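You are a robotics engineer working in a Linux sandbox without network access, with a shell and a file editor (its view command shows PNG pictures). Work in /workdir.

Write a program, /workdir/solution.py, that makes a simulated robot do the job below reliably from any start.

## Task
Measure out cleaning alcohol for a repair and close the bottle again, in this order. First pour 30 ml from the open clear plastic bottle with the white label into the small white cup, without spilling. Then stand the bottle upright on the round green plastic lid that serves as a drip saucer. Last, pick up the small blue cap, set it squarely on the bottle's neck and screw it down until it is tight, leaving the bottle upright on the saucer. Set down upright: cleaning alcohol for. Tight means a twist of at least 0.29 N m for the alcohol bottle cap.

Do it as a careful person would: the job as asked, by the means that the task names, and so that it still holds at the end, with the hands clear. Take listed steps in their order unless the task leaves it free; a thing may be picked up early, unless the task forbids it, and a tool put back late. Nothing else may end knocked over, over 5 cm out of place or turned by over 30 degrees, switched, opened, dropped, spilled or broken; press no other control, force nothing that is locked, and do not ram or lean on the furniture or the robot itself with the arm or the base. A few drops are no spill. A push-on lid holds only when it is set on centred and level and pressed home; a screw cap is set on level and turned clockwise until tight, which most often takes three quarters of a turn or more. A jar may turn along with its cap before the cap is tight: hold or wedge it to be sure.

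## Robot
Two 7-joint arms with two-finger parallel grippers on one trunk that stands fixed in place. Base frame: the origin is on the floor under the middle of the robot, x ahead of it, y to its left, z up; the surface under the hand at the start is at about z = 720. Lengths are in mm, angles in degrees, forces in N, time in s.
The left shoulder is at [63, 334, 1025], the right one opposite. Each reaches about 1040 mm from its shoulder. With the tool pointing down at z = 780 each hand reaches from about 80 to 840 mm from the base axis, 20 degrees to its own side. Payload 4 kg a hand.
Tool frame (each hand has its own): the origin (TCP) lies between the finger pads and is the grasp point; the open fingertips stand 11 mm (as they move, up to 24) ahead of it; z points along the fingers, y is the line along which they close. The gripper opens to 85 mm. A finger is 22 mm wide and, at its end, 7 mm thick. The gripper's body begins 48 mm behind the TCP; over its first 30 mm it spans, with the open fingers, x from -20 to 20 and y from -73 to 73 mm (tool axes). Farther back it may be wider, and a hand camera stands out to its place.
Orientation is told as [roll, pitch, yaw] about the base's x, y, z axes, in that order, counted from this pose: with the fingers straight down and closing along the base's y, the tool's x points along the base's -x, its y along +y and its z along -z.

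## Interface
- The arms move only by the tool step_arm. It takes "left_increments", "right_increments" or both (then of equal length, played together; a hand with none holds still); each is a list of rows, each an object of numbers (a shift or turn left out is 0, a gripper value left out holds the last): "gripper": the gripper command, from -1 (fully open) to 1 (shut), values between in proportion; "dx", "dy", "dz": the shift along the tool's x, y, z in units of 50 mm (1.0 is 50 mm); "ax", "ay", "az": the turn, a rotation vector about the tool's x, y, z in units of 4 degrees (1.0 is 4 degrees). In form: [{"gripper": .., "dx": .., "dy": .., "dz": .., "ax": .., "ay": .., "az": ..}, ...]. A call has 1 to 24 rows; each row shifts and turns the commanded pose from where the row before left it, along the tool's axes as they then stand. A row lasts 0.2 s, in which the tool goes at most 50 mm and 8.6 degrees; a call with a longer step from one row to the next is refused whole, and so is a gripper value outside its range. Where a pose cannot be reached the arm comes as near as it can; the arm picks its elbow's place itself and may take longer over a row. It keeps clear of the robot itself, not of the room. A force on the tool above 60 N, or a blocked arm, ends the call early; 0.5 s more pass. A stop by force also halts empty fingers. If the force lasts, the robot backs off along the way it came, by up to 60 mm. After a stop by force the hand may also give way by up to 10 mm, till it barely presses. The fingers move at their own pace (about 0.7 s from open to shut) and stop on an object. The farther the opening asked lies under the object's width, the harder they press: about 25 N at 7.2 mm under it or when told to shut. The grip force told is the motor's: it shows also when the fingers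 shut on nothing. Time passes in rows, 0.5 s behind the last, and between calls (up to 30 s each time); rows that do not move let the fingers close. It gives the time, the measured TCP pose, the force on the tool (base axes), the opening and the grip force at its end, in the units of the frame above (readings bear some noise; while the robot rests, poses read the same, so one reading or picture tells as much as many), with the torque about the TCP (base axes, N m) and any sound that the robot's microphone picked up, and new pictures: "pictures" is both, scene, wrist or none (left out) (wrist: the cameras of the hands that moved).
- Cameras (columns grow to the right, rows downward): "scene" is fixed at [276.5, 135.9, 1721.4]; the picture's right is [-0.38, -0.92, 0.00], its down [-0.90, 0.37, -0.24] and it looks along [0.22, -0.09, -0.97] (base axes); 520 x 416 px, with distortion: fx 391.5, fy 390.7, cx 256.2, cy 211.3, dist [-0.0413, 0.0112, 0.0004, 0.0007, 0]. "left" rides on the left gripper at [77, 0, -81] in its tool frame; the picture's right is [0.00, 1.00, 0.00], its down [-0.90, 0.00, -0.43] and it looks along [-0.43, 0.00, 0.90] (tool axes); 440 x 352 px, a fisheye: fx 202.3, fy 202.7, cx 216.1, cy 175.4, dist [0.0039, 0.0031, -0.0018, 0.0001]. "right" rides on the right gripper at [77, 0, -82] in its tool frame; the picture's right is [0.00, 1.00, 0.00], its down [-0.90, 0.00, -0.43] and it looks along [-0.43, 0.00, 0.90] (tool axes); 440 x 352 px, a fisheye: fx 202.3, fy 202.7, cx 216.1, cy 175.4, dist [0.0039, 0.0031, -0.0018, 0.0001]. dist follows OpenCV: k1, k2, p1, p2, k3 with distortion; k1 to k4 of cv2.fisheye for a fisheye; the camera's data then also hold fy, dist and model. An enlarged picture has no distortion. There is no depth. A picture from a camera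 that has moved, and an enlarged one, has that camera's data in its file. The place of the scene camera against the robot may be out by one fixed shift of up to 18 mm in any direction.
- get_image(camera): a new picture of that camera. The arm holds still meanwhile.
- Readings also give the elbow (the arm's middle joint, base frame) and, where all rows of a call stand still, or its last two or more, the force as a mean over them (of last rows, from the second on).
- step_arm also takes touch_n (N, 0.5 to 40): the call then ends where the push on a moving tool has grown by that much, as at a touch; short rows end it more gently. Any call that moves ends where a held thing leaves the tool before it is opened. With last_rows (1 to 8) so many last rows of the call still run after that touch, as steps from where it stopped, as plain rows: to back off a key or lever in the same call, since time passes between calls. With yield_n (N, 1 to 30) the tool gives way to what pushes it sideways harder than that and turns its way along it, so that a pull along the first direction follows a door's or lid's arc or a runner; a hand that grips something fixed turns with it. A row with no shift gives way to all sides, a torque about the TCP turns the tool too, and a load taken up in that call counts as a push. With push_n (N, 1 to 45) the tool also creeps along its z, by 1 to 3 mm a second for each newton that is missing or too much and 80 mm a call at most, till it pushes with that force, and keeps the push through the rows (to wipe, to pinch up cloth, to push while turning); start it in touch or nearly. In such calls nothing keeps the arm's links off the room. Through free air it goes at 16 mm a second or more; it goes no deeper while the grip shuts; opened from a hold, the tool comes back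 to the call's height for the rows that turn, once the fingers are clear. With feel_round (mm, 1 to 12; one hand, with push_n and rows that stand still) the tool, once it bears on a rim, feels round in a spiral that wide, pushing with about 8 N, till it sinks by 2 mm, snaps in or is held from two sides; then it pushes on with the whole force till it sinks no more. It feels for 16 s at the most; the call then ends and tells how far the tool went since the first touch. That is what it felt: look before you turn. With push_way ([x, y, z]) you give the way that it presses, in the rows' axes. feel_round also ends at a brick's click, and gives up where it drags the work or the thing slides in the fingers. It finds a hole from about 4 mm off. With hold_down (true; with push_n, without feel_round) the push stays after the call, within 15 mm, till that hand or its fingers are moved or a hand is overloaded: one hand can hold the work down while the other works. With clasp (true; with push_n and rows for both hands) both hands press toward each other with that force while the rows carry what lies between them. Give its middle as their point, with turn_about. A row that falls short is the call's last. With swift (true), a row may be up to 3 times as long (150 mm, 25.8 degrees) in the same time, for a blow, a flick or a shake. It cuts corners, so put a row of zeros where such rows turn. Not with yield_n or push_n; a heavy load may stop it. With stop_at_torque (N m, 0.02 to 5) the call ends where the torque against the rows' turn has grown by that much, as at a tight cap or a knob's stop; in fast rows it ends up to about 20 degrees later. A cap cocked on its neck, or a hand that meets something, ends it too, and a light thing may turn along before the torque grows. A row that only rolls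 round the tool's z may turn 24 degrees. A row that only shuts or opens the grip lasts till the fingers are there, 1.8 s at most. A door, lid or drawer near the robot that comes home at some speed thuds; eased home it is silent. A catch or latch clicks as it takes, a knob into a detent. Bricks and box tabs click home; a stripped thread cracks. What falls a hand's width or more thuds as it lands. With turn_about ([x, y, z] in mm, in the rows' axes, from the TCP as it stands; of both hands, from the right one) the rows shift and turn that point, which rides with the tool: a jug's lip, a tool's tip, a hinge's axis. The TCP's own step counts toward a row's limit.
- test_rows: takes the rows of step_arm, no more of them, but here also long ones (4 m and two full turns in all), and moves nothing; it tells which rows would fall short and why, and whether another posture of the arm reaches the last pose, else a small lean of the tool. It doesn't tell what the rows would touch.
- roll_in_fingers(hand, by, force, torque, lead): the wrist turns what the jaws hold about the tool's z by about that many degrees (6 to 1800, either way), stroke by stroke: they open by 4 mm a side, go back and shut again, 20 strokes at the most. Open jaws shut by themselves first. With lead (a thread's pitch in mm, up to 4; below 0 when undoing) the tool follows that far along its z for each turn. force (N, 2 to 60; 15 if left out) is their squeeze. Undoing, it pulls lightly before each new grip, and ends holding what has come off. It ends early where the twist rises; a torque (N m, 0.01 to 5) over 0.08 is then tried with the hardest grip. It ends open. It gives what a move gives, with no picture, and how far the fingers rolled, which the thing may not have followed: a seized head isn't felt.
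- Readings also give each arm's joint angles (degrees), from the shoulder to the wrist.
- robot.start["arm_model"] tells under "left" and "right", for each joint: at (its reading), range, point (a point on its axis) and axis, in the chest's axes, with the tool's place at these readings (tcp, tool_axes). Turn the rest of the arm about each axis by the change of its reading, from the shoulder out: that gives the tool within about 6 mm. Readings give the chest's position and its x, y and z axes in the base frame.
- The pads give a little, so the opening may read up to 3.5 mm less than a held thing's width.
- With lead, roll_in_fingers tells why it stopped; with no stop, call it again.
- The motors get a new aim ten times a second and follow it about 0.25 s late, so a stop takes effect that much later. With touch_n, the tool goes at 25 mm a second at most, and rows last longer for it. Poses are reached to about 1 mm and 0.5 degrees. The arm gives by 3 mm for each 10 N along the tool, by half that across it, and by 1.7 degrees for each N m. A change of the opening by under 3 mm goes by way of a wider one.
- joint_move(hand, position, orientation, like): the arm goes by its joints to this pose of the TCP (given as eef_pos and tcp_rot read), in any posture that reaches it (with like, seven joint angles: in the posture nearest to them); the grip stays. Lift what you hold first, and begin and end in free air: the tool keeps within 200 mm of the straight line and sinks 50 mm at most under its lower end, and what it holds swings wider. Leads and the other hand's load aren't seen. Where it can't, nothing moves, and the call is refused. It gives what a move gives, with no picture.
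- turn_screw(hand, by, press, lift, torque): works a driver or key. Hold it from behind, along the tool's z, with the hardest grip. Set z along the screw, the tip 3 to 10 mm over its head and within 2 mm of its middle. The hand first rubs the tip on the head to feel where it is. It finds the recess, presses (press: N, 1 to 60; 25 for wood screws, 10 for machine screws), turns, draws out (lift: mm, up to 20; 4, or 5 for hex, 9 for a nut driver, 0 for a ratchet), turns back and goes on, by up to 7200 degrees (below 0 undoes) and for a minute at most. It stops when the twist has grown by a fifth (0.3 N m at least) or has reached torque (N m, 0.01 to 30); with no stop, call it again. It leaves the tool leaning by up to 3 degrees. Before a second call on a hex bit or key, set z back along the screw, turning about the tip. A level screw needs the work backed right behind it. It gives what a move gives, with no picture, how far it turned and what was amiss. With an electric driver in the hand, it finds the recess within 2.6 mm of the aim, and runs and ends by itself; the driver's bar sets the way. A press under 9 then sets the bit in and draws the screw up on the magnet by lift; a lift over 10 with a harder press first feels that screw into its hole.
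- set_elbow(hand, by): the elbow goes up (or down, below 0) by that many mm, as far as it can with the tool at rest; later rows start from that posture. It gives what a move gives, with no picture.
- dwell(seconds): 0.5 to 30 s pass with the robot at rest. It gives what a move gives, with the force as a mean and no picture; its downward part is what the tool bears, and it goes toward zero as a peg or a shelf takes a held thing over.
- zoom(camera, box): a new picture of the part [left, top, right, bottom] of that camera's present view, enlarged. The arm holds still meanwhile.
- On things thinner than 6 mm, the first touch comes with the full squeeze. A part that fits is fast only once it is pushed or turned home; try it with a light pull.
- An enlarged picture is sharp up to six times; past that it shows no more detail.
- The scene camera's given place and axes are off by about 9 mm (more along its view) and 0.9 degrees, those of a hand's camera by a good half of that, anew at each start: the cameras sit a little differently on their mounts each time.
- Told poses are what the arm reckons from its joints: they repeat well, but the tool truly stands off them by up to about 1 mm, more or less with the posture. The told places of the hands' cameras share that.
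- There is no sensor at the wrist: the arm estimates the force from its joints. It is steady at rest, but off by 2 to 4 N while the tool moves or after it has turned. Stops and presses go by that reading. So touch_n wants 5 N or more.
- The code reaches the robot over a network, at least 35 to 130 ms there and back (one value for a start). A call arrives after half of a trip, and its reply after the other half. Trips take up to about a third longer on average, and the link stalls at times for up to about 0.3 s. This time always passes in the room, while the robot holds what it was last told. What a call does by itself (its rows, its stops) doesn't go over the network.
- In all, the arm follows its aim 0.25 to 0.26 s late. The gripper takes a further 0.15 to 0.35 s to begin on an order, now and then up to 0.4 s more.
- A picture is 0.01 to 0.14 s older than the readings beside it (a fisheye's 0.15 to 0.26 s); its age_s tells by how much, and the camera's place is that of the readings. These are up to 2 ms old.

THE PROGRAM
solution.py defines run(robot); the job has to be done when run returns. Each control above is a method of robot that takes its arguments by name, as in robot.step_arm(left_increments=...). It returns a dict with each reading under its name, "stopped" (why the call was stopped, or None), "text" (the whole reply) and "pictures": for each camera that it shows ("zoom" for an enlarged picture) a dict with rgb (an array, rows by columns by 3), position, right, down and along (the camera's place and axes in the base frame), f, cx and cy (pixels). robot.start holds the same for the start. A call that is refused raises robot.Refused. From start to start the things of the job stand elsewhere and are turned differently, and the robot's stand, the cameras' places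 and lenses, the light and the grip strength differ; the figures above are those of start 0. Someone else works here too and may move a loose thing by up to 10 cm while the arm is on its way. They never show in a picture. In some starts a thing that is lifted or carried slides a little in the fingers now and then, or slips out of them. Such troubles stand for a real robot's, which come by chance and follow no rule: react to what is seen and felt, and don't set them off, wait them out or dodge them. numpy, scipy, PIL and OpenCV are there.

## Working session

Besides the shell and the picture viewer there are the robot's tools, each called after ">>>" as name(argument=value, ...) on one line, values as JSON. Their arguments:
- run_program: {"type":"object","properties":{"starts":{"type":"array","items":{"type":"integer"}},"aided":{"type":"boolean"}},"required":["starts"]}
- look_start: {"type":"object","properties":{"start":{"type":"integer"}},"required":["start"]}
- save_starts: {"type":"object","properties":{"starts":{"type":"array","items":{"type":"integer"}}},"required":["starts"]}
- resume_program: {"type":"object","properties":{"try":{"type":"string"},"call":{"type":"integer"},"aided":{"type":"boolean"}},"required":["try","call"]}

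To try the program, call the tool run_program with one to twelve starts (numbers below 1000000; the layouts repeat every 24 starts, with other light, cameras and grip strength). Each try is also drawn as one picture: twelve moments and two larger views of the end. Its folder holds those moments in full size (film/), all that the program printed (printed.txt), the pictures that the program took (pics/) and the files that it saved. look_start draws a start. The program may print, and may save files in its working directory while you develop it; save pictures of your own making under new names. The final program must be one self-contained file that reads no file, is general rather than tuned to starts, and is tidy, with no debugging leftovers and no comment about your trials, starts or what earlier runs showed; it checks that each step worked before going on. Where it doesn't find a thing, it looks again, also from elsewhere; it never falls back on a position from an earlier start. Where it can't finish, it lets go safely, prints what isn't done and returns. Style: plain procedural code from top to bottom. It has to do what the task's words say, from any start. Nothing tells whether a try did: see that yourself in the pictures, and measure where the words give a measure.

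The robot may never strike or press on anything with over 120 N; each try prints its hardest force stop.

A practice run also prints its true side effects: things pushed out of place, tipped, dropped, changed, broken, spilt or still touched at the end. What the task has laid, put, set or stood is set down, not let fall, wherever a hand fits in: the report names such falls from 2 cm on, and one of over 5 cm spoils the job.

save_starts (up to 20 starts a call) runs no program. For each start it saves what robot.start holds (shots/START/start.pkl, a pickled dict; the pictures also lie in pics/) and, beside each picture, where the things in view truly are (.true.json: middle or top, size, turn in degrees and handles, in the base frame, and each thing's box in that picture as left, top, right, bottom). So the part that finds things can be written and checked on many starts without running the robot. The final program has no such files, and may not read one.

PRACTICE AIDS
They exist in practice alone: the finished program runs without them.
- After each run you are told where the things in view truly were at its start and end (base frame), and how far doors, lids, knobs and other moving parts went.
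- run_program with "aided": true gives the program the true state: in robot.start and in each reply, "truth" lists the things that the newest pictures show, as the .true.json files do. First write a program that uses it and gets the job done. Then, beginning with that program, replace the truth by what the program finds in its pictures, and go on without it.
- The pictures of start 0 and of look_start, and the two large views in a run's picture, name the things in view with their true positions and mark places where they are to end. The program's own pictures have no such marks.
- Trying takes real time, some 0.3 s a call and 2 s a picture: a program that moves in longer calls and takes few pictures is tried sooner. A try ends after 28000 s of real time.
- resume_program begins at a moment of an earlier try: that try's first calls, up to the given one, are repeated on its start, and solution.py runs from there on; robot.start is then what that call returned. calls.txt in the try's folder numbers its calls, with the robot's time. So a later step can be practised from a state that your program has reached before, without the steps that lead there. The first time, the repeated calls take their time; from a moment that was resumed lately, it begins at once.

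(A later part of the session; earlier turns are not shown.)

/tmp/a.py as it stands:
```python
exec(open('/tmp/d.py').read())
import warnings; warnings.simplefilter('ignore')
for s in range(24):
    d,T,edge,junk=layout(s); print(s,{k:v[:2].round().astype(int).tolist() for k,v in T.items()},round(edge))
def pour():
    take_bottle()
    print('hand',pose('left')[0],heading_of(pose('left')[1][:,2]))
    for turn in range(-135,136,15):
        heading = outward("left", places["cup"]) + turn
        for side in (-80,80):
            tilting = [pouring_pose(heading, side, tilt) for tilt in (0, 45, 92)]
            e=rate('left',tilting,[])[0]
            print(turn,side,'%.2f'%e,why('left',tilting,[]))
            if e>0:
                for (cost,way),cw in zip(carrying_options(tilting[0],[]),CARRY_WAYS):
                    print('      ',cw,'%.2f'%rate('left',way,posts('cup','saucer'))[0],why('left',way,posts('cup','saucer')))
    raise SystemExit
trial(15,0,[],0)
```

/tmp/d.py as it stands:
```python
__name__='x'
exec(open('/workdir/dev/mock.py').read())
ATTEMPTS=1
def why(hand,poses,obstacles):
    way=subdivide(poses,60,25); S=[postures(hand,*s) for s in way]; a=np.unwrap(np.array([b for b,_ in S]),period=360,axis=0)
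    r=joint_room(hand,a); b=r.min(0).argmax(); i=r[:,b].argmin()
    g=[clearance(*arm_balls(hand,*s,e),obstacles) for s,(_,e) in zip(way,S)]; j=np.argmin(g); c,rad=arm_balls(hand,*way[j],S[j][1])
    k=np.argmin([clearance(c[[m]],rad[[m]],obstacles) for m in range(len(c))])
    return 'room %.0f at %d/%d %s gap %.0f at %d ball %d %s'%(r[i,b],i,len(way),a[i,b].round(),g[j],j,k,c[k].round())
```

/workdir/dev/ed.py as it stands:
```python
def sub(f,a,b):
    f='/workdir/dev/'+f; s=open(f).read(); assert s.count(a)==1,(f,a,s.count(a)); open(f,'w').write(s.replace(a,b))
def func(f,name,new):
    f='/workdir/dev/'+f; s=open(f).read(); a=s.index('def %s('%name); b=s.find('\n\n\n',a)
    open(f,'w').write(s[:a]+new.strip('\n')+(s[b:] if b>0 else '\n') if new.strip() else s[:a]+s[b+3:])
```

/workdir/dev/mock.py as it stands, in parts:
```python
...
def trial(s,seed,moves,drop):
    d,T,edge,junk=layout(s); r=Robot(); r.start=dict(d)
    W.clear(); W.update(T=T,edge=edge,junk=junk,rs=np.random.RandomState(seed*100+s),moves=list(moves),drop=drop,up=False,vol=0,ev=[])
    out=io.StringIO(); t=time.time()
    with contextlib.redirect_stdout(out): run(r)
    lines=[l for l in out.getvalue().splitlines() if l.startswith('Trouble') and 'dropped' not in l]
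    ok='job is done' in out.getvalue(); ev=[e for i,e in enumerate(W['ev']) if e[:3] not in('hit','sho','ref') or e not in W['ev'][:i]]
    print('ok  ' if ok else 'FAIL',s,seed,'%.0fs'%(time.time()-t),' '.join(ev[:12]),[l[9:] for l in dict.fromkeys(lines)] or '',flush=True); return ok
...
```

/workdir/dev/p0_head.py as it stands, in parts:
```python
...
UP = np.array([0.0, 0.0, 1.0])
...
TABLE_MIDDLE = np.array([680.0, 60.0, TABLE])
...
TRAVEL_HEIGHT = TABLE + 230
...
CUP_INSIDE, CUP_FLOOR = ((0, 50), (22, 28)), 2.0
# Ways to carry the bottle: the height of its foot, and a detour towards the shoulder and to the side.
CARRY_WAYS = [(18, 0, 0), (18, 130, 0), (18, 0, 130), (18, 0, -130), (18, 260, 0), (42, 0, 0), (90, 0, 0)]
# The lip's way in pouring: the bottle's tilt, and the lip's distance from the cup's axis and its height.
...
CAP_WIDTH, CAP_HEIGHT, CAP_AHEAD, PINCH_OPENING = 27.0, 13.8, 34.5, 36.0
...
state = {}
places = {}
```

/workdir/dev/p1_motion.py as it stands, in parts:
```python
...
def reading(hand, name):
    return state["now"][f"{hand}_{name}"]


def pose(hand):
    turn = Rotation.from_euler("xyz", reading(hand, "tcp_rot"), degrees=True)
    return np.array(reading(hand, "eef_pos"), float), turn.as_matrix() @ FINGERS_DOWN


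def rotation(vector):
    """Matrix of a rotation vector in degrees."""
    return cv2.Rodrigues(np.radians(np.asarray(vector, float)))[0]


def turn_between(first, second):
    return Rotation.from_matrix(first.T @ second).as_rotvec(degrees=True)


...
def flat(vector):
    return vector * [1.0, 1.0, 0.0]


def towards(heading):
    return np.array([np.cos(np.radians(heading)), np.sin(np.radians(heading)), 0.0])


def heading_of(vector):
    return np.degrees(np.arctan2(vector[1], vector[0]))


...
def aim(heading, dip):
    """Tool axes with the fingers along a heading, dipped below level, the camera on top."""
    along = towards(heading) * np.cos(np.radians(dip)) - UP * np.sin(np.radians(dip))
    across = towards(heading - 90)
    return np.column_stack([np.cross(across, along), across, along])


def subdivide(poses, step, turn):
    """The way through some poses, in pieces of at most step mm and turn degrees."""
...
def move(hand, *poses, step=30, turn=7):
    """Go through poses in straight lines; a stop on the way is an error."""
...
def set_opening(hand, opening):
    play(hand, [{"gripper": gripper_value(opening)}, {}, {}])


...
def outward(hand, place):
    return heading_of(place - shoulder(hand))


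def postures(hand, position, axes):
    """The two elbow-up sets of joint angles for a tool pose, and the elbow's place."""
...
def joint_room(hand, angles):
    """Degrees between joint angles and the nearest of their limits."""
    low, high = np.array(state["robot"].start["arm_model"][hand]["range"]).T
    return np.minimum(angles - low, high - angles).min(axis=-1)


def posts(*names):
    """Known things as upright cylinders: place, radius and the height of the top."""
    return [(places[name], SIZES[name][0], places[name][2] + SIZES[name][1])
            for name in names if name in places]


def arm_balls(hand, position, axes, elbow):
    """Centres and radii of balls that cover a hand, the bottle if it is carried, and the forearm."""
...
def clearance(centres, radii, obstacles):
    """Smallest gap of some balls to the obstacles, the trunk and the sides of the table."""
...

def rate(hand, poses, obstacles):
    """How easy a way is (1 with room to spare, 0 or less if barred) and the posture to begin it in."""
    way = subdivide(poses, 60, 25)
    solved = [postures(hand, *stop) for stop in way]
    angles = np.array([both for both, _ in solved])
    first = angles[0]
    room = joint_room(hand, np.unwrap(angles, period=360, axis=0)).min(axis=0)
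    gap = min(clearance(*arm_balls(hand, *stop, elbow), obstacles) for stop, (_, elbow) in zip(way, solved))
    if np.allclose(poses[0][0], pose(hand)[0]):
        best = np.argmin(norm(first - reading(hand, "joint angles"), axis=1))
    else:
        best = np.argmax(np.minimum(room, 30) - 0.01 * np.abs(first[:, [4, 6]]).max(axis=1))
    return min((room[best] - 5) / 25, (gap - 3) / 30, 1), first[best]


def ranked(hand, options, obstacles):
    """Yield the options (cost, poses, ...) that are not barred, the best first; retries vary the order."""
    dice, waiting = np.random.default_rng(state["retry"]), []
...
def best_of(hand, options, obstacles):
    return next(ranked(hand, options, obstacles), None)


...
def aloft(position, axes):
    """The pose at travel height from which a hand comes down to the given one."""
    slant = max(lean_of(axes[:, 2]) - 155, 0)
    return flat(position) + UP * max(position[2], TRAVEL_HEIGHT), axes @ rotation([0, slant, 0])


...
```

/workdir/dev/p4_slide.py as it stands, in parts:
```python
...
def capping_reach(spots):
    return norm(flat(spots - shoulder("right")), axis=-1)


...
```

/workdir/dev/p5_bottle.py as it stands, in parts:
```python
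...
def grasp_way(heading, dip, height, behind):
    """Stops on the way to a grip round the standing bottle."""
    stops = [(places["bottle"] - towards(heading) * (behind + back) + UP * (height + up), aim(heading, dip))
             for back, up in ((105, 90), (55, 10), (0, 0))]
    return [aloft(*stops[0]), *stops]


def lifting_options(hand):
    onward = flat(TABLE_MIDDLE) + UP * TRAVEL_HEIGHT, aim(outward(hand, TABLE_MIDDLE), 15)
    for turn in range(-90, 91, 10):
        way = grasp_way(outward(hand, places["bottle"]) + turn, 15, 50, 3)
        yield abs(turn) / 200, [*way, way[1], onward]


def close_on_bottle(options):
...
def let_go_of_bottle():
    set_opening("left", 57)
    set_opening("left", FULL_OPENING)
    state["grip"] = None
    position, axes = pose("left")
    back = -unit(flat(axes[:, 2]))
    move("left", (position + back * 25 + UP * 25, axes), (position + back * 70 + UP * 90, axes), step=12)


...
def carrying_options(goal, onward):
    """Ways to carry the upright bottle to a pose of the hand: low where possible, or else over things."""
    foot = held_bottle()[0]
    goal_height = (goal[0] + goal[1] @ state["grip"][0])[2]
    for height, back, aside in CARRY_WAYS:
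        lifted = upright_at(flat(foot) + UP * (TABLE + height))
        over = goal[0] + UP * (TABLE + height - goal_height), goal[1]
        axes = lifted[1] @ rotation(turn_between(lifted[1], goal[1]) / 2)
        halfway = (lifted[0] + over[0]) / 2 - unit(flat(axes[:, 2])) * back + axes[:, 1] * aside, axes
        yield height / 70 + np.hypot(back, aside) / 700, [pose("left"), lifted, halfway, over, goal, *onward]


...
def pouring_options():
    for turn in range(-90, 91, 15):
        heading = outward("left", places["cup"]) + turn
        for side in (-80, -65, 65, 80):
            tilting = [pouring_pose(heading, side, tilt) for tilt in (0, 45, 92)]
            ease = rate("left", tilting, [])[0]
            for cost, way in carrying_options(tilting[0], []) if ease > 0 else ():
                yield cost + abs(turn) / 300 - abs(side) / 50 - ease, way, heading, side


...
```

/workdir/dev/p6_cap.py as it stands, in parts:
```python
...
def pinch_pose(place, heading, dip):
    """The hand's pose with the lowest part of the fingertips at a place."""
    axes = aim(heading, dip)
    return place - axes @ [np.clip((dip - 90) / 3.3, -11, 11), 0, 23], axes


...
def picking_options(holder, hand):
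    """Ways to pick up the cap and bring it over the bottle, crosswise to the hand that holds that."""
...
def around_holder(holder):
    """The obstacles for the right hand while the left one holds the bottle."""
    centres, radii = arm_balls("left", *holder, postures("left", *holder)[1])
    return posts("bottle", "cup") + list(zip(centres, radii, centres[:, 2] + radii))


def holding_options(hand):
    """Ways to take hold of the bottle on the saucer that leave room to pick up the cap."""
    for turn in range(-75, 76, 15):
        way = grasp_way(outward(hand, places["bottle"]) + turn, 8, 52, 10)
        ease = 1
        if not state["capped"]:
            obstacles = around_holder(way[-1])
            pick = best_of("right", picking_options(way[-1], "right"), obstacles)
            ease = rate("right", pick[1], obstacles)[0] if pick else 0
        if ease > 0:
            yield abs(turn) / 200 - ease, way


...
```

```bash
cd /workdir; sed -i 's/^def pour():/def pour():\n    sys.stdout=sys.__stdout__/; /^for s in range(24)/,+1d' /tmp/a.py; OMP_NUM_THREADS=1 python3 /tmp/a.py | cut -c1-150
```

```text
hand [468.43 113.97 770.  ] -98.2253335460608
-135 -80 -0.24 room -1 at 0/5 [ -26.   83.    0.   48.  149. -118.  -24.] gap 56 at 4 ball 18 [476. 652. 849.]
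-135 80 -0.63 room 2 at 0/5 [-42.  76.   0.  69. -12. 109. 173.] gap -16 at 0 ball 18 [499. 724. 869.]
-120 -80 0.08 room 7 at 0/5 [ -34.   80.    0.   58.  144. -110.  -24.] gap 27 at 0 ball 18 [578. 681. 869.]
       (18, 0, 0) 0.08 room 7 at 8/9 [ -34.   80.    0.   58.  144. -110.  -24.] gap 26 at 6 ball 3 [425. 369. 788.]
       (18, 130, 0) 0.08 room 7 at 8/9 [ -34.   80.    0.   58.  144. -110.  -24.] gap 27 at 7 ball 18 [578. 681. 868.]
       (18, 0, 130) -0.67 room 7 at 9/10 [ -34.   80.    0.   58.  144. -110.  -24.] gap -17 at 5 ball 12 [372. 400. 775.]
       (18, 0, -130) 0.08 room 7 at 9/10 [ -34.   80.    0.   58.  144. -110.  -24.] gap 27 at 8 ball 18 [578. 681. 868.]
       (18, 260, 0) -3.13 room -19 at 8/13 [-40. 102.   0.   0. -53. 136. 126.] gap -91 at 8 ball 18 [611. 799. 868.]
       (42, 0, 0) 0.05 room 6 at 7/9 [ -34.   77.    0.   60.  144. -111.  -25.] gap 27 at 7 ball 18 [578. 681. 892.]
       (90, 0, 0) -0.04 room 4 at 8/11 [-34.  71.   0.  63. -37. 113. 154.] gap 27 at 8 ball 18 [578. 681. 940.]
-120 80 -1.43 room 7 at 4/5 [ -32.   76.    0.   77.  168. -108. -100.] gap -40 at 0 ball 18 [405. 748. 869.]
-105 -80 -0.72 room 16 at 0/5 [ -43.   76.    0.   70.  139. -101.  -22.] gap -19 at 0 ball 18 [492. 727. 869.]
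-105 80 -1.38 room 14 at 4/5 [ -39.   74.    0.   85.  161. -101. -101.] gap -39 at 0 ball 18 [307. 747. 869.]
-90 -80 -1.46 room 24 at 0/5 [-51.  72.   0.  82. 134. -93. -19.] gap -41 at 0 ball 18 [397. 749. 869.]
-90 80 -0.50 room 21 at 4/5 [ -47.   72.    0.   95.  154.  -93. -101.] gap -12 at 0 ball 18 [214. 720. 869.]
-75 -80 -1.34 room 21 at 4/5 [-67.  73.   0. 124. 104. -76. 112.] gap -37 at 0 ball 18 [299. 745. 869.]
-75 80 -0.73 room 25 at 0/5 [-78.  68.   0. 120. 143. -68.   5.] gap -19 at 0 ball 4 [184. 411. 799.]
-60 -80 -0.64 room 10 at 4/5 [-74.  78.   0. 135.  93. -77. 129.] gap -16 at 4 ball 23 [ 173.  726. 1111.]
-60 80 -0.82 room 13 at 0/5 [-90.  72.   0. 132. 133. -57.  18.] gap -22 at 0 ball 10 [207. 420. 807.]
-45 -80 -1.28 room -1 at 4/5 [-81.  89.   0. 146. -97.  84. -30.] gap -35 at 4 ball 23 [ 127.  745. 1030.]
-45 80 -1.43 room 1 at 0/5 [-104.   81.    0.  144.  118.  -45.   41.] gap -40 at 0 ball 13 [151. 416. 823.]
-30 -80 -1.83 room -10 at 3/5 [ -87.   97.    0.  155. -105.   88.  -37.] gap -52 at 4 ball 18 [ 65. 417. 849.]
-30 80 -1.81 room -11 at 1/5 [-104.   93.    0.  156.   86.  -45.   54.] gap -51 at 0 ball 18 [-10. 421. 869.]
-15 -80 -1.83 room -23 at 4/5 [-59. 134.   0. 158. -78. 140.  28.] gap -52 at 2 ball 18 [ 50. 412. 892.]
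-15 80 -4.31 room -103 at 4/5 [ 278.   93.    0.  147.  274.   65. -214.] gap -52 at 0 ball 18 [ -9. 323. 869.]
0 -80 -4.84 room -116 at 4/5 [-291.  114.    0.  155. -261.   77.  184.] gap -52 at 0 ball 18 [-11. 413. 869.]
0 80 -4.13 room -98 at 4/5 [ 273.  114.    0.  155.  261.   77. -184.] gap -52 at 0 ball 18 [ 18. 230. 869.]
15 -80 -4.16 room -99 at 4/5 [  64.   93.    0.  147. -274.   65.  214.] gap -52 at 0 ball 18 [ -7. 315. 869.]
15 80 -1.83 room -23 at 4/5 [ 41. 134.   0. 158.  78. 140. -28.] gap -52 at 0 ball 18 [ 68. 146. 869.]
30 -80 -1.83 room -11 at 1/5 [ 86.  93.   0. 156. -86. -45. -54.] gap -52 at 0 ball 18 [ 21. 222. 869.]
30 80 -1.83 room -10 at 3/5 [ 69.  97.   0. 155. 105.  88.  37.] gap -52 at 0 ball 18 [138.  78. 869.]
45 -80 -1.83 room 1 at 0/5 [  86.   81.    0.  144. -118.  -45.  -41.] gap -52 at 0 ball 18 [ 73. 140. 869.]
45 80 -1.83 room -1 at 4/5 [ 63.  89.   0. 146.  97.  84.  30.] gap -52 at 1 ball 18 [201.  76. 888.]
60 -80 -1.83 room 13 at 0/5 [  72.   72.    0.  132. -133.  -57.  -18.] gap -52 at 0 ball 18 [144.  73. 869.]
60 80 -1.83 room 10 at 4/5 [  56.   78.    0.  135.  -93.  -77. -129.] gap -52 at 4 ball 18 [192. 131. 849.]
75 -80 -0.99 room 25 at 0/5 [  61.   68.    0.  120. -143.  -68.   -5.] gap -27 at 0 ball 18 [230.  27. 869.]
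75 80 0.03 room 21 at 4/5 [  49.   73.    0.  124. -104.  -76. -112.] gap 4 at 4 ball 18 [261.  96. 849.]
       (18, 0, 0) -2.46 room -26 at 5/11 [ 13.  96.   0.  15.  -9. 143. 171.] gap 38 at 9 ball 6 [400. 310. 788.]
       (18, 130, 0) -2.46 room -43 at 7/11 [ 26.  98.   0.  11.  39. 138. 218.] gap 38 at 9 ball 6 [400. 310. 788.]
       (18, 0, 130) -2.46 room -27 at 7/11 [ 22.  81.   0.  55.  31. 114. 202.] gap 38 at 9 ball 6 [400. 310. 788.]
       (18, 0, -130) -2.46 room -36 at 6/11 [ 28. 102.   0.   0.   3. 153. 183.] gap 38 at 9 ball 6 [400. 310. 788.]
       (18, 260, 0) -2.46 room -57 at 11/13 [ 42.  70.   0.  95. 232. -84.  13.] gap 38 at 11 ball 6 [400. 310. 788.]
       (42, 0, 0) -2.46 room -26 at 8/11 [ 35.  73.   0.  73.  38. 102. 201.] gap 38 at 10 ball 6 [400. 310. 788.]
       (90, 0, 0) -2.46 room -28 at 9/13 [ 35.  67.   0.  75.  38. 105. 203.] gap 38 at 12 ball 6 [400. 310. 788.]
90 -80 0.13 room 21 at 4/5 [  29.   72.    0.   95. -154.  -93.  101.] gap 7 at 0 ball 7 [231. 253. 799.]
       (18, 0, 0) -1.59 room -12 at 8/11 [ 39.  70.   0.  91.  21.  93. 187.] gap 7 at 9 ball 7 [231. 253. 799.]
       (18, 130, 0) -1.59 room -35 at 5/12 [  9. 102.   0.   0. -20. 152. 160.] gap 7 at 10 ball 7 [231. 253. 799.]
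       (18, 0, 130) -1.59 room -13 at 8/12 [ 22.  72.   0.  83.  17.  99. 188.] gap -17 at 6 ball 0 [370. 338. 746.]
       (18, 0, -130) -1.59 room -12 at 9/12 [ 43.  71.   0.  90.  21.  93. 187.] gap 7 at 10 ball 7 [231. 253. 799.]
       (18, 260, 0) -1.69 room -37 at 6/14 [ 12. 101.   0.   0.  -0. 154. 180.] gap 7 at 12 ball 7 [231. 253. 799.]
       (42, 0, 0) -1.59 room -13 at 8/11 [ 39.  67.   0.  92.  21.  94. 188.] gap 7 at 9 ball 7 [231. 253. 823.]
       (90, 0, 0) -1.59 room -14 at 9/13 [ 39.  61.   0.  94.  21.  98. 189.] gap 7 at 10 ball 7 [231. 253. 871.]
90 80 0.77 room 24 at 0/5 [  33.   72.    0.   82. -134.  -93.   19.] gap 80 at 4 ball 18 [337.  80. 849.]
       (18, 0, 0) -2.23 room -27 at 8/11 [ 28.  79.   0.  60.  34. 110. 202.] gap 38 at 9 ball 6 [416. 323. 788.]
       (18, 130, 0) -2.23 room -44 at 7/11 [ 20. 102.   0.   0.  38. 146. 219.] gap 38 at 9 ball 6 [416. 323. 788.]
       (18, 0, 130) -2.23 room -27 at 8/11 [ 25.  78.   0.  64.  36. 106. 202.] gap 38 at 9 ball 6 [416. 323. 788.]
       (18, 0, -130) -2.23 room -36 at 6/11 [ 22. 102.   0.   0.  -5. 153. 175.] gap 38 at 9 ball 6 [416. 323. 788.]
       (18, 260, 0) -2.26 room -52 at 9/13 [  21.  102.    0.    0.  227. -142.   47.] gap 38 at 11 ball 6 [416. 323. 788.]
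       (42, 0, 0) -2.23 room -28 at 8/11 [ 28.  76.   0.  62.  34. 111. 203.] gap 38 at 10 ball 6 [416. 323. 788.]
       (90, 0, 0) -2.24 room -30 at 9/13 [ 28.  71.   0.  64.  35. 113. 205.] gap 38 at 12 ball 6 [416. 323. 788.]
105 -80 0.37 room 14 at 4/5 [  22.   74.    0.   85. -161. -101.  101.] gap 40 at 0 ball 6 [258. 263. 788.]
       (18, 0, 0) -1.35 room -12 at 8/9 [ 42.  70.   0.  94.  24.  90. 187.] gap 38 at 7 ball 3 [344. 302. 788.]
       (18, 130, 0) -1.53 room -33 at 4/10 [  6. 102.   0.   0. -27. 150. 153.] gap 38 at 8 ball 3 [344. 302. 788.]
       (18, 0, 130) -1.35 room -12 at 7/10 [ 25.  73.   0.  81.  16. 100. 187.] gap -7 at 5 ball 0 [364. 327. 746.]
       (18, 0, -130) -1.35 room -12 at 7/10 [ 34.  74.   0.  74.  13. 105. 187.] gap 38 at 8 ball 3 [344. 302. 788.]
       (18, 260, 0) -1.69 room -37 at 6/13 [  8. 101.   0.   0.  -7. 154. 173.] gap 38 at 11 ball 3 [344. 302. 788.]
       (42, 0, 0) -1.35 room -12 at 7/9 [ 42.  67.   0.  95.  24.  92. 187.] gap 38 at 8 ball 3 [344. 302. 788.]
       (90, 0, 0) -1.35 room -14 at 8/11 [ 42.  61.   0.  97.  24.  95. 189.] gap 38 at 10 ball 3 [344. 302. 788.]
105 80 0.42 room 16 at 0/5 [  25.   76.    0.   70. -139. -101.   22.] gap 114 at 4 ball 11 [341. 288. 810.]
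       (18, 0, 0) -2.02 room -27 at 8/9 [ 25.  76.   0.  70.  41. 101. 202.] gap 38 at 7 ball 6 [428. 339. 788.]
       (18, 130, 0) -2.02 room -37 at 7/10 [ 17.  94.   0.  19.  34. 135. 212.] gap 38 at 8 ball 6 [428. 339. 788.]
       (18, 0, 130) -2.02 room -27 at 10/11 [ 25.  76.   0.  70.  41. 101. 202.] gap 32 at 6 ball 0 [449. 364. 746.]
       (18, 0, -130) -2.02 room -36 at 6/11 [ 18. 102.   0.   0.   7. 153. 187.] gap 38 at 9 ball 6 [428. 339. 788.]
       (18, 260, 0) -2.04 room -46 at 10/14 [  14.  101.    0.    0.  221. -145.   42.] gap 38 at 12 ball 6 [428. 339. 788.]
       (42, 0, 0) -2.03 room -28 at 7/9 [ 25.  73.   0.  71.  41. 102. 203.] gap 38 at 8 ball 6 [428. 339. 788.]
       (90, 0, 0) -2.05 room -30 at 8/11 [ 25.  68.   0.  74.  41. 105. 205.] gap 38 at 10 ball 6 [428. 339. 788.]
120 -80 0.08 room 7 at 4/5 [  14.   76.    0.   77. -168. -108.  100.] gap 59 at 4 ball 0 [291. 297. 801.]
       (18, 0, 0) -1.12 room -13 at 8/9 [ 33.  73.   0.  81.  18. 100. 188.] gap 38 at 7 ball 3 [364. 300. 788.]
       (18, 130, 0) -1.60 room -35 at 5/10 [  8. 102.   0.   0. -14. 152. 166.] gap 38 at 8 ball 3 [364. 300. 788.]
       (18, 0, 130) -1.12 room -13 at 9/10 [ 33.  73.   0.  81.  18. 100. 188.] gap 3 at 5 ball 0 [361. 317. 746.]
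       (18, 0, -130) -1.12 room -13 at 9/10 [ 33.  73.   0.  81.  18. 100. 188.] gap 38 at 8 ball 3 [364. 300. 788.]
       (18, 260, 0) -1.67 room -37 at 7/13 [  7. 101.   0.   0.  -1. 154. 179.] gap 38 at 11 ball 3 [364. 300. 788.]
       (42, 0, 0) -1.13 room -14 at 7/9 [ 33.  70.   0.  82.  18. 101. 189.] gap 38 at 8 ball 3 [364. 300. 788.]
       (90, 0, 0) -1.14 room -15 at 8/11 [ 33.  64.   0.  85.  18. 105. 190.] gap 38 at 10 ball 3 [364. 300. 788.]
120 80 0.08 room 7 at 0/5 [  16.   80.    0.   58. -144. -110.   24.] gap 138 at 4 ball 11 [365. 286. 810.]
       (18, 0, 0) -1.84 room -29 at 8/9 [ 16.  80.   0.  58.  36. 110. 204.] gap 38 at 7 ball 6 [436. 357. 788.]
       (18, 130, 0) -1.84 room -41 at 9/10 [  16.   80.    0.   58.  216. -110.   24.] gap 38 at 8 ball 6 [436. 357. 788.]
       (18, 0, 130) -1.84 room -29 at 10/11 [ 16.  80.   0.  58.  36. 110. 204.] gap 15 at 6 ball 0 [433. 375. 746.]
       (18, 0, -130) -1.84 room -36 at 6/11 [ 12. 102.   0.   0.  -2. 153. 178.] gap 38 at 9 ball 6 [436. 357. 788.]
       (18, 260, 0) -1.92 room -42 at 11/14 [ 11.  96.   0.  15.  38. 136. 217.] gap 38 at 12 ball 6 [436. 357. 788.]
       (42, 0, 0) -1.84 room -30 at 7/9 [ 16.  77.   0.  60.  36. 111. 205.] gap 38 at 8 ball 6 [436. 357. 788.]
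       (90, 0, 0) -1.87 room -31 at 8/11 [ 16.  71.   0.  63.  37. 113. 206.] gap 38 at 10 ball 6 [436. 357. 788.]
135 -80 -0.11 room 2 at 0/5 [  24.   76.    0.   69.   12.  109. -173.] gap 82 at 4 ball 0 [314. 282. 801.]
135 80 -0.24 room -1 at 0/5 [   8.   83.    0.   48. -149. -118.   24.] gap 157 at 4 ball 2 [376. 392. 798.]
```

```bash
cd /workdir; cat > /tmp/e.py <<'E'
exec(open('/workdir/dev/ed.py').read())
sub('p0_head.py','''CARRY_WAYS = [(18, 0, 0), (18, 130, 0), (18, 0, 130), (18, 0, -130), (18, 260, 0), (42, 0, 0), (90, 0, 0)]''',
'''CARRY_WAYS = [(18, 0, 0), (18, 130, 0), (18, -150, 0), (18, 0, 130), (18, 0, -130), (18, 260, 0), (18, -300, 0),
              (42, 0, 0), (90, 0, 0), (90, -250, 0)]''')
sub('p5_bottle.py','''        axes = lifted[1] @ rotation(turn_between(lifted[1], goal[1]) / 2)
''','''        axes = rotation(UP * (heading_of(goal[1][:, 2]) - heading_of(lifted[1][:, 2])) / 2) @ lifted[1]
''')
sub('p5_bottle.py','''    for turn in range(-90, 91, 15):
        heading = outward("left", places["cup"]) + turn''','''    for turn in range(-120, 121, 15):
        heading = outward("left", places["cup"]) + turn''')
E
python3 /tmp/e.py; OMP_NUM_THREADS=1 python3 dev/mock.py none "[0]"
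```

```text
ok   0 0 5s pullR[660 -40] pushL[749  25] 
ok   1 0 3s pullR[640   0] pushL[773  86] 
ok   2 0 5s pullL[ 720 -220] pushR[927  73] 
FAIL 3 0 54s relay relay relay relay relay relay relay relay relay relay relay relay ['the cap did not come to lie ready']
ok   4 0 5s pullR[ 700 -140] pushL[ 727 -170] pushR[ 754 -100] 
ok   5 0 6s pullR[620  20] pushR[702 171] 
ok   6 0 11s pullL[680 -80] relay pushL[732 -47] pushR[757 -29] pushL[987 182] 
ok   7 0 5s  
ok   8 0 3s pullR[767 -42] pullL[679  29] pullL[500 -60] pushR[ 842 -182] 
ok   9 0 9s pullR[ 720 -240] relay pushR[ 801 -182] pushL[ 884 -226] 
ok   10 0 4s pullL[620  20] pushL[845  36] 
ok   11 0 3s pullL[600  60] pushL[833 223] 
ok   12 0 5s pullR[680 -80] pushL[828   3] 
ok   13 0 4s  
ok   14 0 4s  
ok   15 0 5s  
ok   16 0 4s pullL[660 -40] pushL[ 793 -166] 
ok   17 0 5s  
ok   18 0 3s pullR[540 120] hit:set_bottle_down/let_go_of_bottle pushR[769 106] 
ok   19 0 4s pullL[680 -80] pushL[741 -84] 
ok   20 0 3s pullR[600  40] pushR[841 -41] 
ok   21 0 2s  
ok   22 0 4s pullL[640   0] pushL[861  19] 
ok   23 0 3s pullR[680 -80] pushL[862 -50] 
```

```bash
cd /workdir; cat > /tmp/a.py <<'E'
exec(open('/tmp/d.py').read())
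import warnings; warnings.simplefilter('ignore')
def ready_cap():
    sys.stdout=sys.__stdout__
    set_opening("right", PINCH_OPENING)
    print(places, state['grip'], reading('left','opening'))
    for turn in range(-75, 76, 15):
        way = grasp_way(outward('left', places["bottle"]) + turn, 8, 52, 10)
        print(turn,'%.2f'%rate('left',way,posts('cup'))[0],why('left',way,posts('cup')))
        ob=around_holder(way[-1])
        opts=list(picking_options(way[-1],'right'))
        b=max(opts,key=lambda o:rate('right',o[1],ob)[0])
        print('     %.2f'%rate('right',b[1],ob)[0],why('right',b[1],ob))
    raise SystemExit
trial(3,0,[],0)
E
OMP_NUM_THREADS=1 python3 /tmp/a.py | cut -c1-250
```

```text
{'bottle': array([602.,  36., 723.]), 'cup': array([552., 176., 720.]), 'saucer': array([602.,  36., 720.]), 'cap': array([ 455., -200.,  720.])} None 85.0
-75 -0.04 room 13 at 0/6 [-10.  69.   0.  56. -69. 104. 129.] gap 2 at 4 ball 1 [573. 152. 791.]
     0.90 room 28 at 20/21 [  34.   55.    0.   45.    0.   81. -147.] gap 44 at 16 ball 3 [607.  58. 897.]
-60 -0.47 room 26 at 0/6 [-13.  58.   0.  85. 104. -91. -36.] gap -11 at 5 ball 10 [598. 180. 794.]
     1.00 room 32 at 5/21 [  18.   42.    0.  113.    0.   25. -107.] gap 44 at 16 ball 3 [601.  59. 897.]
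-45 -0.83 room 35 at 0/6 [-15.  51.   0. 109.  91. -82. -20.] gap -22 at 4 ball 9 [552. 205. 758.]
     1.00 room 32 at 5/22 [  18.   42.    0.  113.    0.   25. -122.] gap 44 at 17 ball 3 [596.  58. 897.]
-30 -0.64 room 16 at 0/6 [-11.  48.   0. 129.  70. -81.  -3.] gap -16 at 5 ball 10 [527. 158. 794.]
     1.00 room 32 at 5/22 [  18.   42.    0.  113.    0.   25. -107.] gap 44 at 17 ball 3 [590.  55. 897.]
-15 -0.23 room -1 at 0/6 [   1.   50.    0.  146. -138.   94. -169.] gap 2 at 4 ball 4 [562. 149. 791.]
     1.00 room 32 at 5/23 [  18.   42.    0.  113.    0.   25. -122.] gap 44 at 18 ball 3 [585.  52. 897.]
0 -0.92 room -8 at 0/6 [ 28.  54.   0. 153. 180. 110. 180.] gap -25 at 2 ball 15 [231. 237. 908.]
     1.00 room 32 at 5/23 [  18.   42.    0.  113.    0.   25. -107.] gap 41 at 9 ball 4 [569. -73. 792.]
15 -1.56 room -1 at 0/6 [ 56.  50.   0. 146. 138.  94. 169.] gap -44 at 2 ball 15 [192. 134. 908.]
     1.00 room 32 at 5/21 [ 18.  42.   0. 113.   0.  25. -92.] gap 40 at 15 ball 3 [560.  11. 897.]
30 -1.83 room 16 at 0/6 [ 68.  48.   0. 129. -70. -81.   3.] gap -52 at 3 ball 15 [205.  25. 868.]
     1.00 room 32 at 5/20 [ 18.  42.   0. 113.  -0.  25. 103.] gap 34 at 14 ball 3 [550. -14. 897.]
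45 -1.56 room 35 at 0/6 [ 72.  51.   0. 109. -91. -82.  20.] gap -44 at 2 ball 15 [197. -84. 908.]
     0.56 room 32 at 5/20 [ 18.  42.   0. 113.  -0.  25. 118.] gap 20 at 14 ball 3 [552. -20. 897.]
60 -0.56 room 26 at 0/6 [  70.   58.    0.   85. -104.  -91.   36.] gap -14 at 2 ball 15 [ 242. -185.  908.]
     0.06 room 7 at 0/20 [ 14.  37.   0.  77.  -5.  90. 168.] gap 8 at 14 ball 3 [556. -27. 897.]
75 0.31 room 13 at 0/6 [  67.   69.    0.   56.   69.  104. -129.] gap 52 at 2 ball 17 [ 289. -215.  959.]
     -0.74 room 23 at 0/20 [  7.  10.   0. 122. -30.  32.  64.] gap -19 at 5 ball 10 [ 455. -200.  878.]
```

```bash
cd /workdir; cat > /tmp/e.py <<'E'
exec(open('/workdir/dev/ed.py').read())
sub('p0_head.py','''# Ways to carry the bottle:''','''# Ways to a grip round the bottle, a roomy and a steep one: how far behind and above it the hand stops.
APPROACHES = [((105, 90), (55, 10), (0, 0)), ((36, 110), (33, 10), (0, 0))]
# Ways to carry the bottle:''')
func('p5_bottle.py','grasp_way','''
def grasp_ways(turn, dip, height, behind):
    """Costs and stops of the ways to a grip round the standing bottle."""
    heading = outward("left", places["bottle"]) + turn
    for extra, approach in enumerate(APPROACHES):
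        stops = [(places["bottle"] - towards(heading) * (behind + back) + UP * (height + up), aim(heading, dip))
                 for back, up in approach]
        yield abs(turn) / 200 + extra / 2, [aloft(*stops[0]), *stops]
''')
func('p5_bottle.py','lifting_options','''
def lifting_options(hand):
    onward = flat(TABLE_MIDDLE) + UP * TRAVEL_HEIGHT, aim(outward(hand, TABLE_MIDDLE), 15)
    for turn in range(-110, 111, 10):
        for cost, way in grasp_ways(turn, 15, 50, 3):
            yield cost, [*way, way[1], onward]
''')
func('p6_cap.py','holding_options','''
def holding_options(hand):
    """Ways to take hold of the bottle on the saucer that leave room to pick up the cap."""
    for turn in range(-90, 91, 10):
        ways = [(cost, way) for cost, way in grasp_ways(turn, 8, 52, 10) if rate(hand, way, posts("cup"))[0] > 0]
        ease = 1
        if ways and not state["capped"]:
            holder = ways[0][1][-1]
            pick = best_of("right", picking_options(holder, "right"), around_holder(holder))
            ease = rate("right", pick[1], around_holder(holder))[0] if pick else 0
        yield from ((cost - ease, way) for cost, way in ways if ease > 0)
''')
E
python3 /tmp/e.py; OMP_NUM_THREADS=1 python3 dev/mock.py none "[0]" "[3,13,14,15,17,21]"
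cat > /tmp/a.py <<'E'
exec(open('/tmp/d.py').read())
import warnings; warnings.simplefilter('ignore')
def pour():
    sys.stdout=sys.__stdout__
    set_opening("right", PINCH_OPENING)
    del places['cup']
    print('     ',' '.join('%4d'%y for y in range(300,-381,-40)))
    for x in range(760,379,-30):
        row=[]
        for y in range(300,-381,-40):
            places['bottle']=np.array([x,y,723.])
            if capping_reach(places['bottle'])>720: row.append('   .'); continue
            best=-1
            for turn in range(-90,91,10):
                ways=list(grasp_ways(turn,8,52,10)); e=max(rate('left',w,[])[0] for c,w in ways)
                if e<=best: continue
                h=ways[0][1][-1]; ac=heading_of(h[1][:,2])+90
                e=min(e,rate('right',[pinch_pose(places['bottle']+UP*z,ac-t,90) for z,t in((160,0),(160,100))],around_holder(h))[0]); best=max(best,e)
            row.append('%4.1f'%best)
        print(x,' ',' '.join(row))
    raise SystemExit
trial(3,0,[],0)
E
OMP_NUM_THREADS=1 python3 /tmp/a.py
```

```text
ok   3 0 3s hit:clear_hands/let_go_of_bottle hit:clear_hands/rise 
ok   13 0 3s  
ok   14 0 2s  
ok   15 0 4s  
ok   17 0 3s  
ok   21 0 2s  
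       300  260  220  180  140  100   60   20  -20  -60 -100 -140 -180 -220 -260 -300 -340 -380
760      .    .    .    .    .    .    .    .    .    .    .    . -0.3 -0.0  0.3  0.4  0.5  0.4
730      .    .    .    .    .    .    .    .    .    .  0.0  0.6  0.9  1.0  1.0  1.0  1.0  1.0
700      .    .    .    .    .    .    .    . -0.3  0.6  1.0  1.0  1.0  1.0  1.0  1.0  1.0  1.0
670      .    .    .    .    .    .    .  0.3  0.9  1.0  1.0  1.0  1.0  1.0  1.0  1.0  1.0  1.0
640      .    .    .    .    .    .  0.5  1.0  1.0  1.0  1.0  1.0  1.0  1.0  1.0  1.0  1.0  1.0
610      .    .    .    .    .  0.5  1.0  1.0  1.0  1.0  1.0  1.0  1.0  1.0  1.0  1.0  1.0  1.0
580      .    .    .    .  0.4  1.0  1.0  1.0  1.0  1.0  1.0  1.0  1.0  1.0  1.0  1.0  1.0  1.0
550      .    .    .  0.1  1.0  1.0  1.0  1.0  1.0  1.0  1.0  1.0  1.0  1.0  1.0  1.0  1.0  1.0
520      .    . -0.3  0.9  1.0  1.0  1.0  1.0  1.0  1.0  1.0  1.0  1.0  1.0  1.0  1.0  1.0  1.0
490      .    .  0.5  1.0  1.0  1.0  1.0  1.0  1.0  1.0  1.0  1.0  1.0  1.0  1.0  1.0  1.0  1.0
460      . -0.3  0.9  0.9  1.0  0.9  0.9  1.0  1.0  1.0  1.0  1.0  1.0  1.0  1.0  1.0  1.0  1.0
430      .  0.6  0.8  0.8  0.8  0.8  0.8  0.9  1.0  1.0  1.0  1.0  1.0  1.0  1.0  1.0  1.0  1.0
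400   -0.3  0.9  0.9  0.8  0.7  0.6  0.7  0.8  0.9  0.9  1.0  1.0  1.0  1.0  0.9  0.9  0.9  0.9
```

```bash
cd /workdir; cat > /tmp/e.py <<'E'
exec(open('/workdir/dev/ed.py').read())
sub('p5_bottle.py','''    move("left", (position + back * 25 + UP * 25, axes), (position + back * 70 + UP * 90, axes), step=12)''',
'''    ways = [[(position + back * 6 + UP * 45, axes), (position + back * far + UP * 90, axes)] for far in (70, 30)]
    move("left", *ways[0 if rate("left", [pose("left"), *ways[0]], [])[0] > 0 else 1], step=12)''')
E
python3 /tmp/e.py; sed -i 's/if g<0: W\[.ev.\].append(.hit:.+/if g<0: W["ev"].append("hit%d:"%(g\/\/5*5)+/' dev/mock.py; grep -n "hit" dev/mock.py | cut -c1-150;  OMP_NUM_THREADS=1 python3 dev/mock.py none "[0]" "[3,18]"; (OMP_NUM_THREADS=1 python3 dev/mock.py saucer "[1,2]" > /tmp/m1.txt &  OMP_NUM_THREADS=1 python3 dev/mock.py cup "[1,2]" > /tmp/m2.txt; wait); cat /tmp/m1.txt /tmp/m2.txt | cut -c1-260
```

```text
45:            if g<0: W["ev"].append("hit%d:"%(g//5*5)+'/'.join(f.name for f in traceback.extract_stack()[-4:-2]))
98:    ok='job is done' in out.getvalue(); ev=[e for i,e in enumerate(W['ev']) if e[:3] not in('hit','sho','ref') or e not in W['ev'][:i]]
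ok   3 0 3s  
ok   18 0 3s pullR[540 120] pushR[769 106] 
ok   0 1 5s saucer->[686.   9.] pullR[640   0] pushL[686   9] 
ok   1 1 4s saucer->[694.  80.] pullR[620  20] pushL[695  79] 
ok   2 1 7s saucer->[857.  26.] pullL[ 720 -220] pushR[858  25] 
ok   3 1 3s saucer->[549.  60.] 
ok   4 1 7s saucer->[790. -51.] pullR[680 -80] pushL[790 -52] 
ok   5 1 8s saucer->[761. 203.] pullR[620  20] pushR[758 205] 
FAIL 6 1 24s saucer->[1082.  192.] ['the left arm has no free way to the saucer', 'there is no free way to slide the saucer']
ok   7 1 6s saucer->[714. -18.] put pullR[660 -40] pushL[714 -19] 
ok   8 1 4s saucer->[ 847. -131.] pullR[720 -16] pullL[706  42] pullR[620  20] pushR[ 848 -129] 
ok   9 1 7s saucer->[ 827. -275.] pullR[ 720 -240] relay pushL[ 826 -278] 
ok   10 1 5s saucer->[907.  91.] pullL[620  20] pushL[907  90] 
ok   11 1 3s saucer->[788. 185.] pullL[600  60] pushL[789 185] 
ok   12 1 4s saucer->[769.  63.] pullR[660 -40] pushR[766  65] 
ok   13 1 5s saucer->[607.  12.] 
ok   14 1 5s saucer->[626. -78.] 
ok   15 1 5s saucer->[630. -95.] 
ok   16 1 5s saucer->[ 747. -116.] pullL[680 -80] pushL[ 748 -115] 
ok   17 1 2s saucer->[ 507. -136.] 
ok   18 1 5s saucer->[843.  78.] pullR[ 700 -200] pushR[843  78] 
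ok   19 1 5s saucer->[ 784. -145.] pullL[ 700 -140] pushL[ 784 -145] 
ok   20 1 4s saucer->[ 809. -108.] pullR[600  40] pushL[655  63] pushL[ 807 -110] 
ok   21 1 3s saucer->[617. 118.] put pullR[580  80] pushL[617 118] 
ok   22 1 5s saucer->[908.  90.] pullL[640   0] pushL[908  90] 
ok   23 1 4s saucer->[ 841. -112.] pullR[680 -80] pushL[ 841 -112] 
ok   0 2 6s saucer->[806.   6.] pullR[680 -80] pushL[806   6] 
ok   1 2 4s saucer->[703.  30.] pullR[640   0] pushL[703  29] 
ok   2 2 3s saucer->[936. 136.] pullL[724  77] pullL[540  60] pushR[588  48] pushL[936 138] 
ok   3 2 4s saucer->[636. -13.] 
ok   4 2 5s saucer->[ 816. -129.] pullR[ 700 -140] pushL[ 758 -184] pushR[ 816 -129] 
ok   5 2 6s saucer->[779. 151.] pullR[640   0] pushR[775 153] 
ok   6 2 11s saucer->[917. 220.] pullL[887  75] pullL[660 -40] relay pushL[920 217] 
ok   7 2 4s saucer->[600. -94.] 
ok   8 2 5s saucer->[ 911. -124.] pullR[ 902 -113] pullR[747  -7] pullR[769  -4] pullR[781  48] pullR[686  23] pullR[620  20] pushR[ 911 -125] ['the saucer did not come within reach']
ok   9 2 6s saucer->[ 921. -283.] pullR[ 720 -240] relay pushR[ 920 -286] 
ok   10 2 4s saucer->[898.  74.] pullL[620  20] pushL[898  73] 
ok   11 2 3s saucer->[850. 140.] pullL[620  20] pushL[849 141] 
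ok   12 2 4s saucer->[837. 100.] pullR[660 -40] pushL[838 100] 
ok   13 2 4s saucer->[594. 149.] put pullR[580  80] pushR[594 149] 
ok   14 2 4s saucer->[625. -25.] 
ok   15 2 5s saucer->[ 644. -114.] 
ok   16 2 5s saucer->[ 882. -144.] pullL[660 -40] pushR[ 882 -143] 
ok   17 2 3s saucer->[ 567. -176.] 
ok   18 2 3s saucer->[740. 156.] pullR[560 100] pushL[738 159] 
ok   19 2 6s saucer->[805. -79.] pullL[ 700 -140] pushL[806 -82] 
ok   20 2 4s saucer->[798.  13.] pullR[600  40] pushR[798  12] 
ok   21 2 2s saucer->[477.  51.] 
ok   22 2 6s saucer->[778.   5.] pullL[640   0] pushL[778   6] 
ok   23 2 4s saucer->[ 898. -133.] pullR[680 -80] pushL[ 898 -132] 
ok   0 1 6s pullR[660 -40] cup->[589. 224.] pushL[749  25] 
ok   1 1 6s pullR[640   0] cup->[709. 223.] pushL[773  86] 
ok   2 1 7s pullL[ 720 -220] cup->[580. 135.] pushR[927  73] 
FAIL 3 1 13s cup->[499. 200.] put put put put put put put put ['the left arm has no free way to the cup', 'the left arm has no free way to a free spot']
ok   4 1 6s pullR[ 700 -140] cup->[705. 320.] pushL[ 727 -170] pushR[ 754 -100] 
ok   5 1 7s pullR[620  20] cup->[718. 350.] pushR[702 171] 
FAIL 6 1 5s pullL[680 -80] cup->[1101.   50.] put put put put put put put put pullR[781  54] pullL[985 185] ['the left arm has no free way to the cup']
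ok   7 1 6s cup->[508. 168.] 
ok   8 1 3s pullR[767 -42] pullL[679  29] pullL[500 -60] cup->[536. 458.] pushR[ 842 -182] 
ok   9 1 7s pullR[ 720 -240] cup->[708.  89.] relay pushR[ 801 -182] pushL[ 884 -226] 
ok   10 1 4s pullL[620  20] cup->[650. 432.] pushL[845  36] 
ok   11 1 3s pullL[600  60] cup->[484. 333.] pushL[833 223] 
FAIL 12 1 11s pullR[680 -80] cup->[518. 176.] put put put put put put put put ['the left arm has no free way to the cup', 'the left arm has no free way to a free spot']
ok   13 1 3s cup->[351.  54.] 
ok   14 1 3s cup->[365. 296.] 
ok   15 1 4s cup->[389. 457.] 
ok   16 1 5s pullL[660 -40] cup->[471. 377.] pushL[ 793 -166] 
ok   17 1 4s cup->[394. 245.] 
ok   18 1 3s pullR[540 120] cup->[628. 276.] pushR[769 106] 
ok   19 1 6s pullL[680 -80] cup->[416. 238.] pushL[741 -84] 
ok   20 1 3s pullR[600  40] cup->[ 568. -168.] pushR[842 -39] 
ok   21 1 2s cup->[548. 258.] 
ok   22 1 6s pullL[640   0] cup->[590. 351.] pushL[861  19] 
ok   23 1 4s pullR[680 -80] cup->[646.  89.] pushL[862 -50] 
ok   0 2 5s pullR[660 -40] cup->[709. 221.] pushL[749  25] 
ok   1 2 4s pullR[640   0] cup->[853. 288.] pushL[773  86] 
FAIL 2 2 13s pullL[ 720 -220] cup->[659. 245.] put put put put put put put put ['the left arm has no free way to the cup', 'the left arm has no free way to a free spot']
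FAIL 3 2 11s cup->[475. 201.] put put put put put put put put ['the left arm has no free way to the cup', 'the left arm has no free way to a free spot']
ok   4 2 5s pullR[ 700 -140] cup->[731. 242.] pushL[ 727 -170] pushR[ 754 -100] 
ok   5 2 7s pullR[620  20] cup->[736. 298.] pushR[702 171] 
ok   6 2 11s pullL[680 -80] cup->[936.  78.] relay pushR[684 203] pushR[783 247] pushL[983 184] 
ok   7 2 5s cup->[394.  92.] 
ok   8 2 3s pullR[767 -42] pullL[679  29] pullL[500 -60] cup->[600. 465.] pushR[ 842 -182] 
ok   9 2 7s pullR[ 720 -240] cup->[802.  81.] relay pushR[ 801 -182] pushL[ 884 -226] 
ok   10 2 4s pullL[620  20] cup->[641. 415.] pushL[845  36] 
FAIL 11 2 11s pullL[600  60] cup->[546. 288.] put put put put put put put put ['the left arm has no free way to the cup', 'the left arm has no free way to a free spot']
ok   12 2 5s pullR[680 -80] cup->[586. 213.] pushL[828   3] 
ok   13 2 3s cup->[338. 191.] 
FAIL 14 2 10s cup->[376. 240.] put put put put put put put put ['the left arm has no free way to the cup', 'the left arm has no free way to a free spot']
ok   15 2 4s cup->[403. 438.] 
ok   16 2 5s pullL[660 -40] cup->[606. 349.] pushL[ 793 -166] 
FAIL 17 2 12s cup->[454. 205.] put put put put put put put put ['the left arm has no free way to the cup', 'the left arm has no free way to a free spot']
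ok   18 2 4s pullR[540 120] cup->[525. 354.] pushR[769 106] 
ok   19 2 6s pullL[680 -80] cup->[437. 304.] pushL[741 -84] 
ok   20 2 3s pullR[600  40] cup->[ 562. -148.] pushR[842 -39] 
ok   21 2 2s cup->[566. 246.] 
ok   22 2 6s pullL[640   0] cup->[460. 266.] pushL[861  19] 
ok   23 2 4s pullR[680 -80] cup->[703.  68.] pushR[862 -53] 
```

```bash
cd /workdir; cat > /tmp/e.py <<'E'
exec(open('/workdir/dev/ed.py').read())
func('p1_motion.py','rate','''
def rate(hand, poses, obstacles):
    """How easy a way is (1 with room to spare, 0 or less if barred) and the posture to begin it in."""
    way = subdivide(poses, 60, 25)
    solved = [postures(hand, *stop) for stop in way]
    angles = np.array([both for both, _ in solved])
    first = angles[0]
    room = joint_room(hand, np.unwrap(angles, period=360, axis=0)).min(axis=0)
    gaps = [clearance(*arm_balls(hand, *stop, elbow), obstacles) for stop, (_, elbow) in zip(way, solved)]
    least_room, least_gap = 5, 3
    if np.allclose(poses[0][0], pose(hand)[0]):
        best = np.argmin(norm(first - reading(hand, "joint angles"), axis=1))
        least_room, least_gap = min(least_room, joint_room(hand, first[best]) - 2), min(least_gap, gaps[0] - 2)
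    else:
        best = np.argmax(np.minimum(room, 30) - 0.01 * np.abs(first[:, [4, 6]]).max(axis=1))
    return min((room[best] - least_room) / 25, (min(gaps) - least_gap) / 30, 1), first[best]
''')
E
python3 /tmp/e.py; (OMP_NUM_THREADS=1 python3 dev/mock.py cup "[1,2]" "[2,3,11,12,14,17]" > /tmp/m1.txt; OMP_NUM_THREADS=1 python3 dev/mock.py bottle,cap "[1,2]" >> /tmp/m1.txt &  OMP_NUM_THREADS=1 python3 dev/mock.py drop,drop "[1,2]" > /tmp/m2.txt; wait); cat /tmp/m1.txt /tmp/m2.txt | sed 's/pu[ls][lh][LR]\[[^]]*\]/./g' | cut -c1-220
```

```text
Still running in the background as job /tmp/bash_jobs.1000/92381340bad3 (pid 5140).
```

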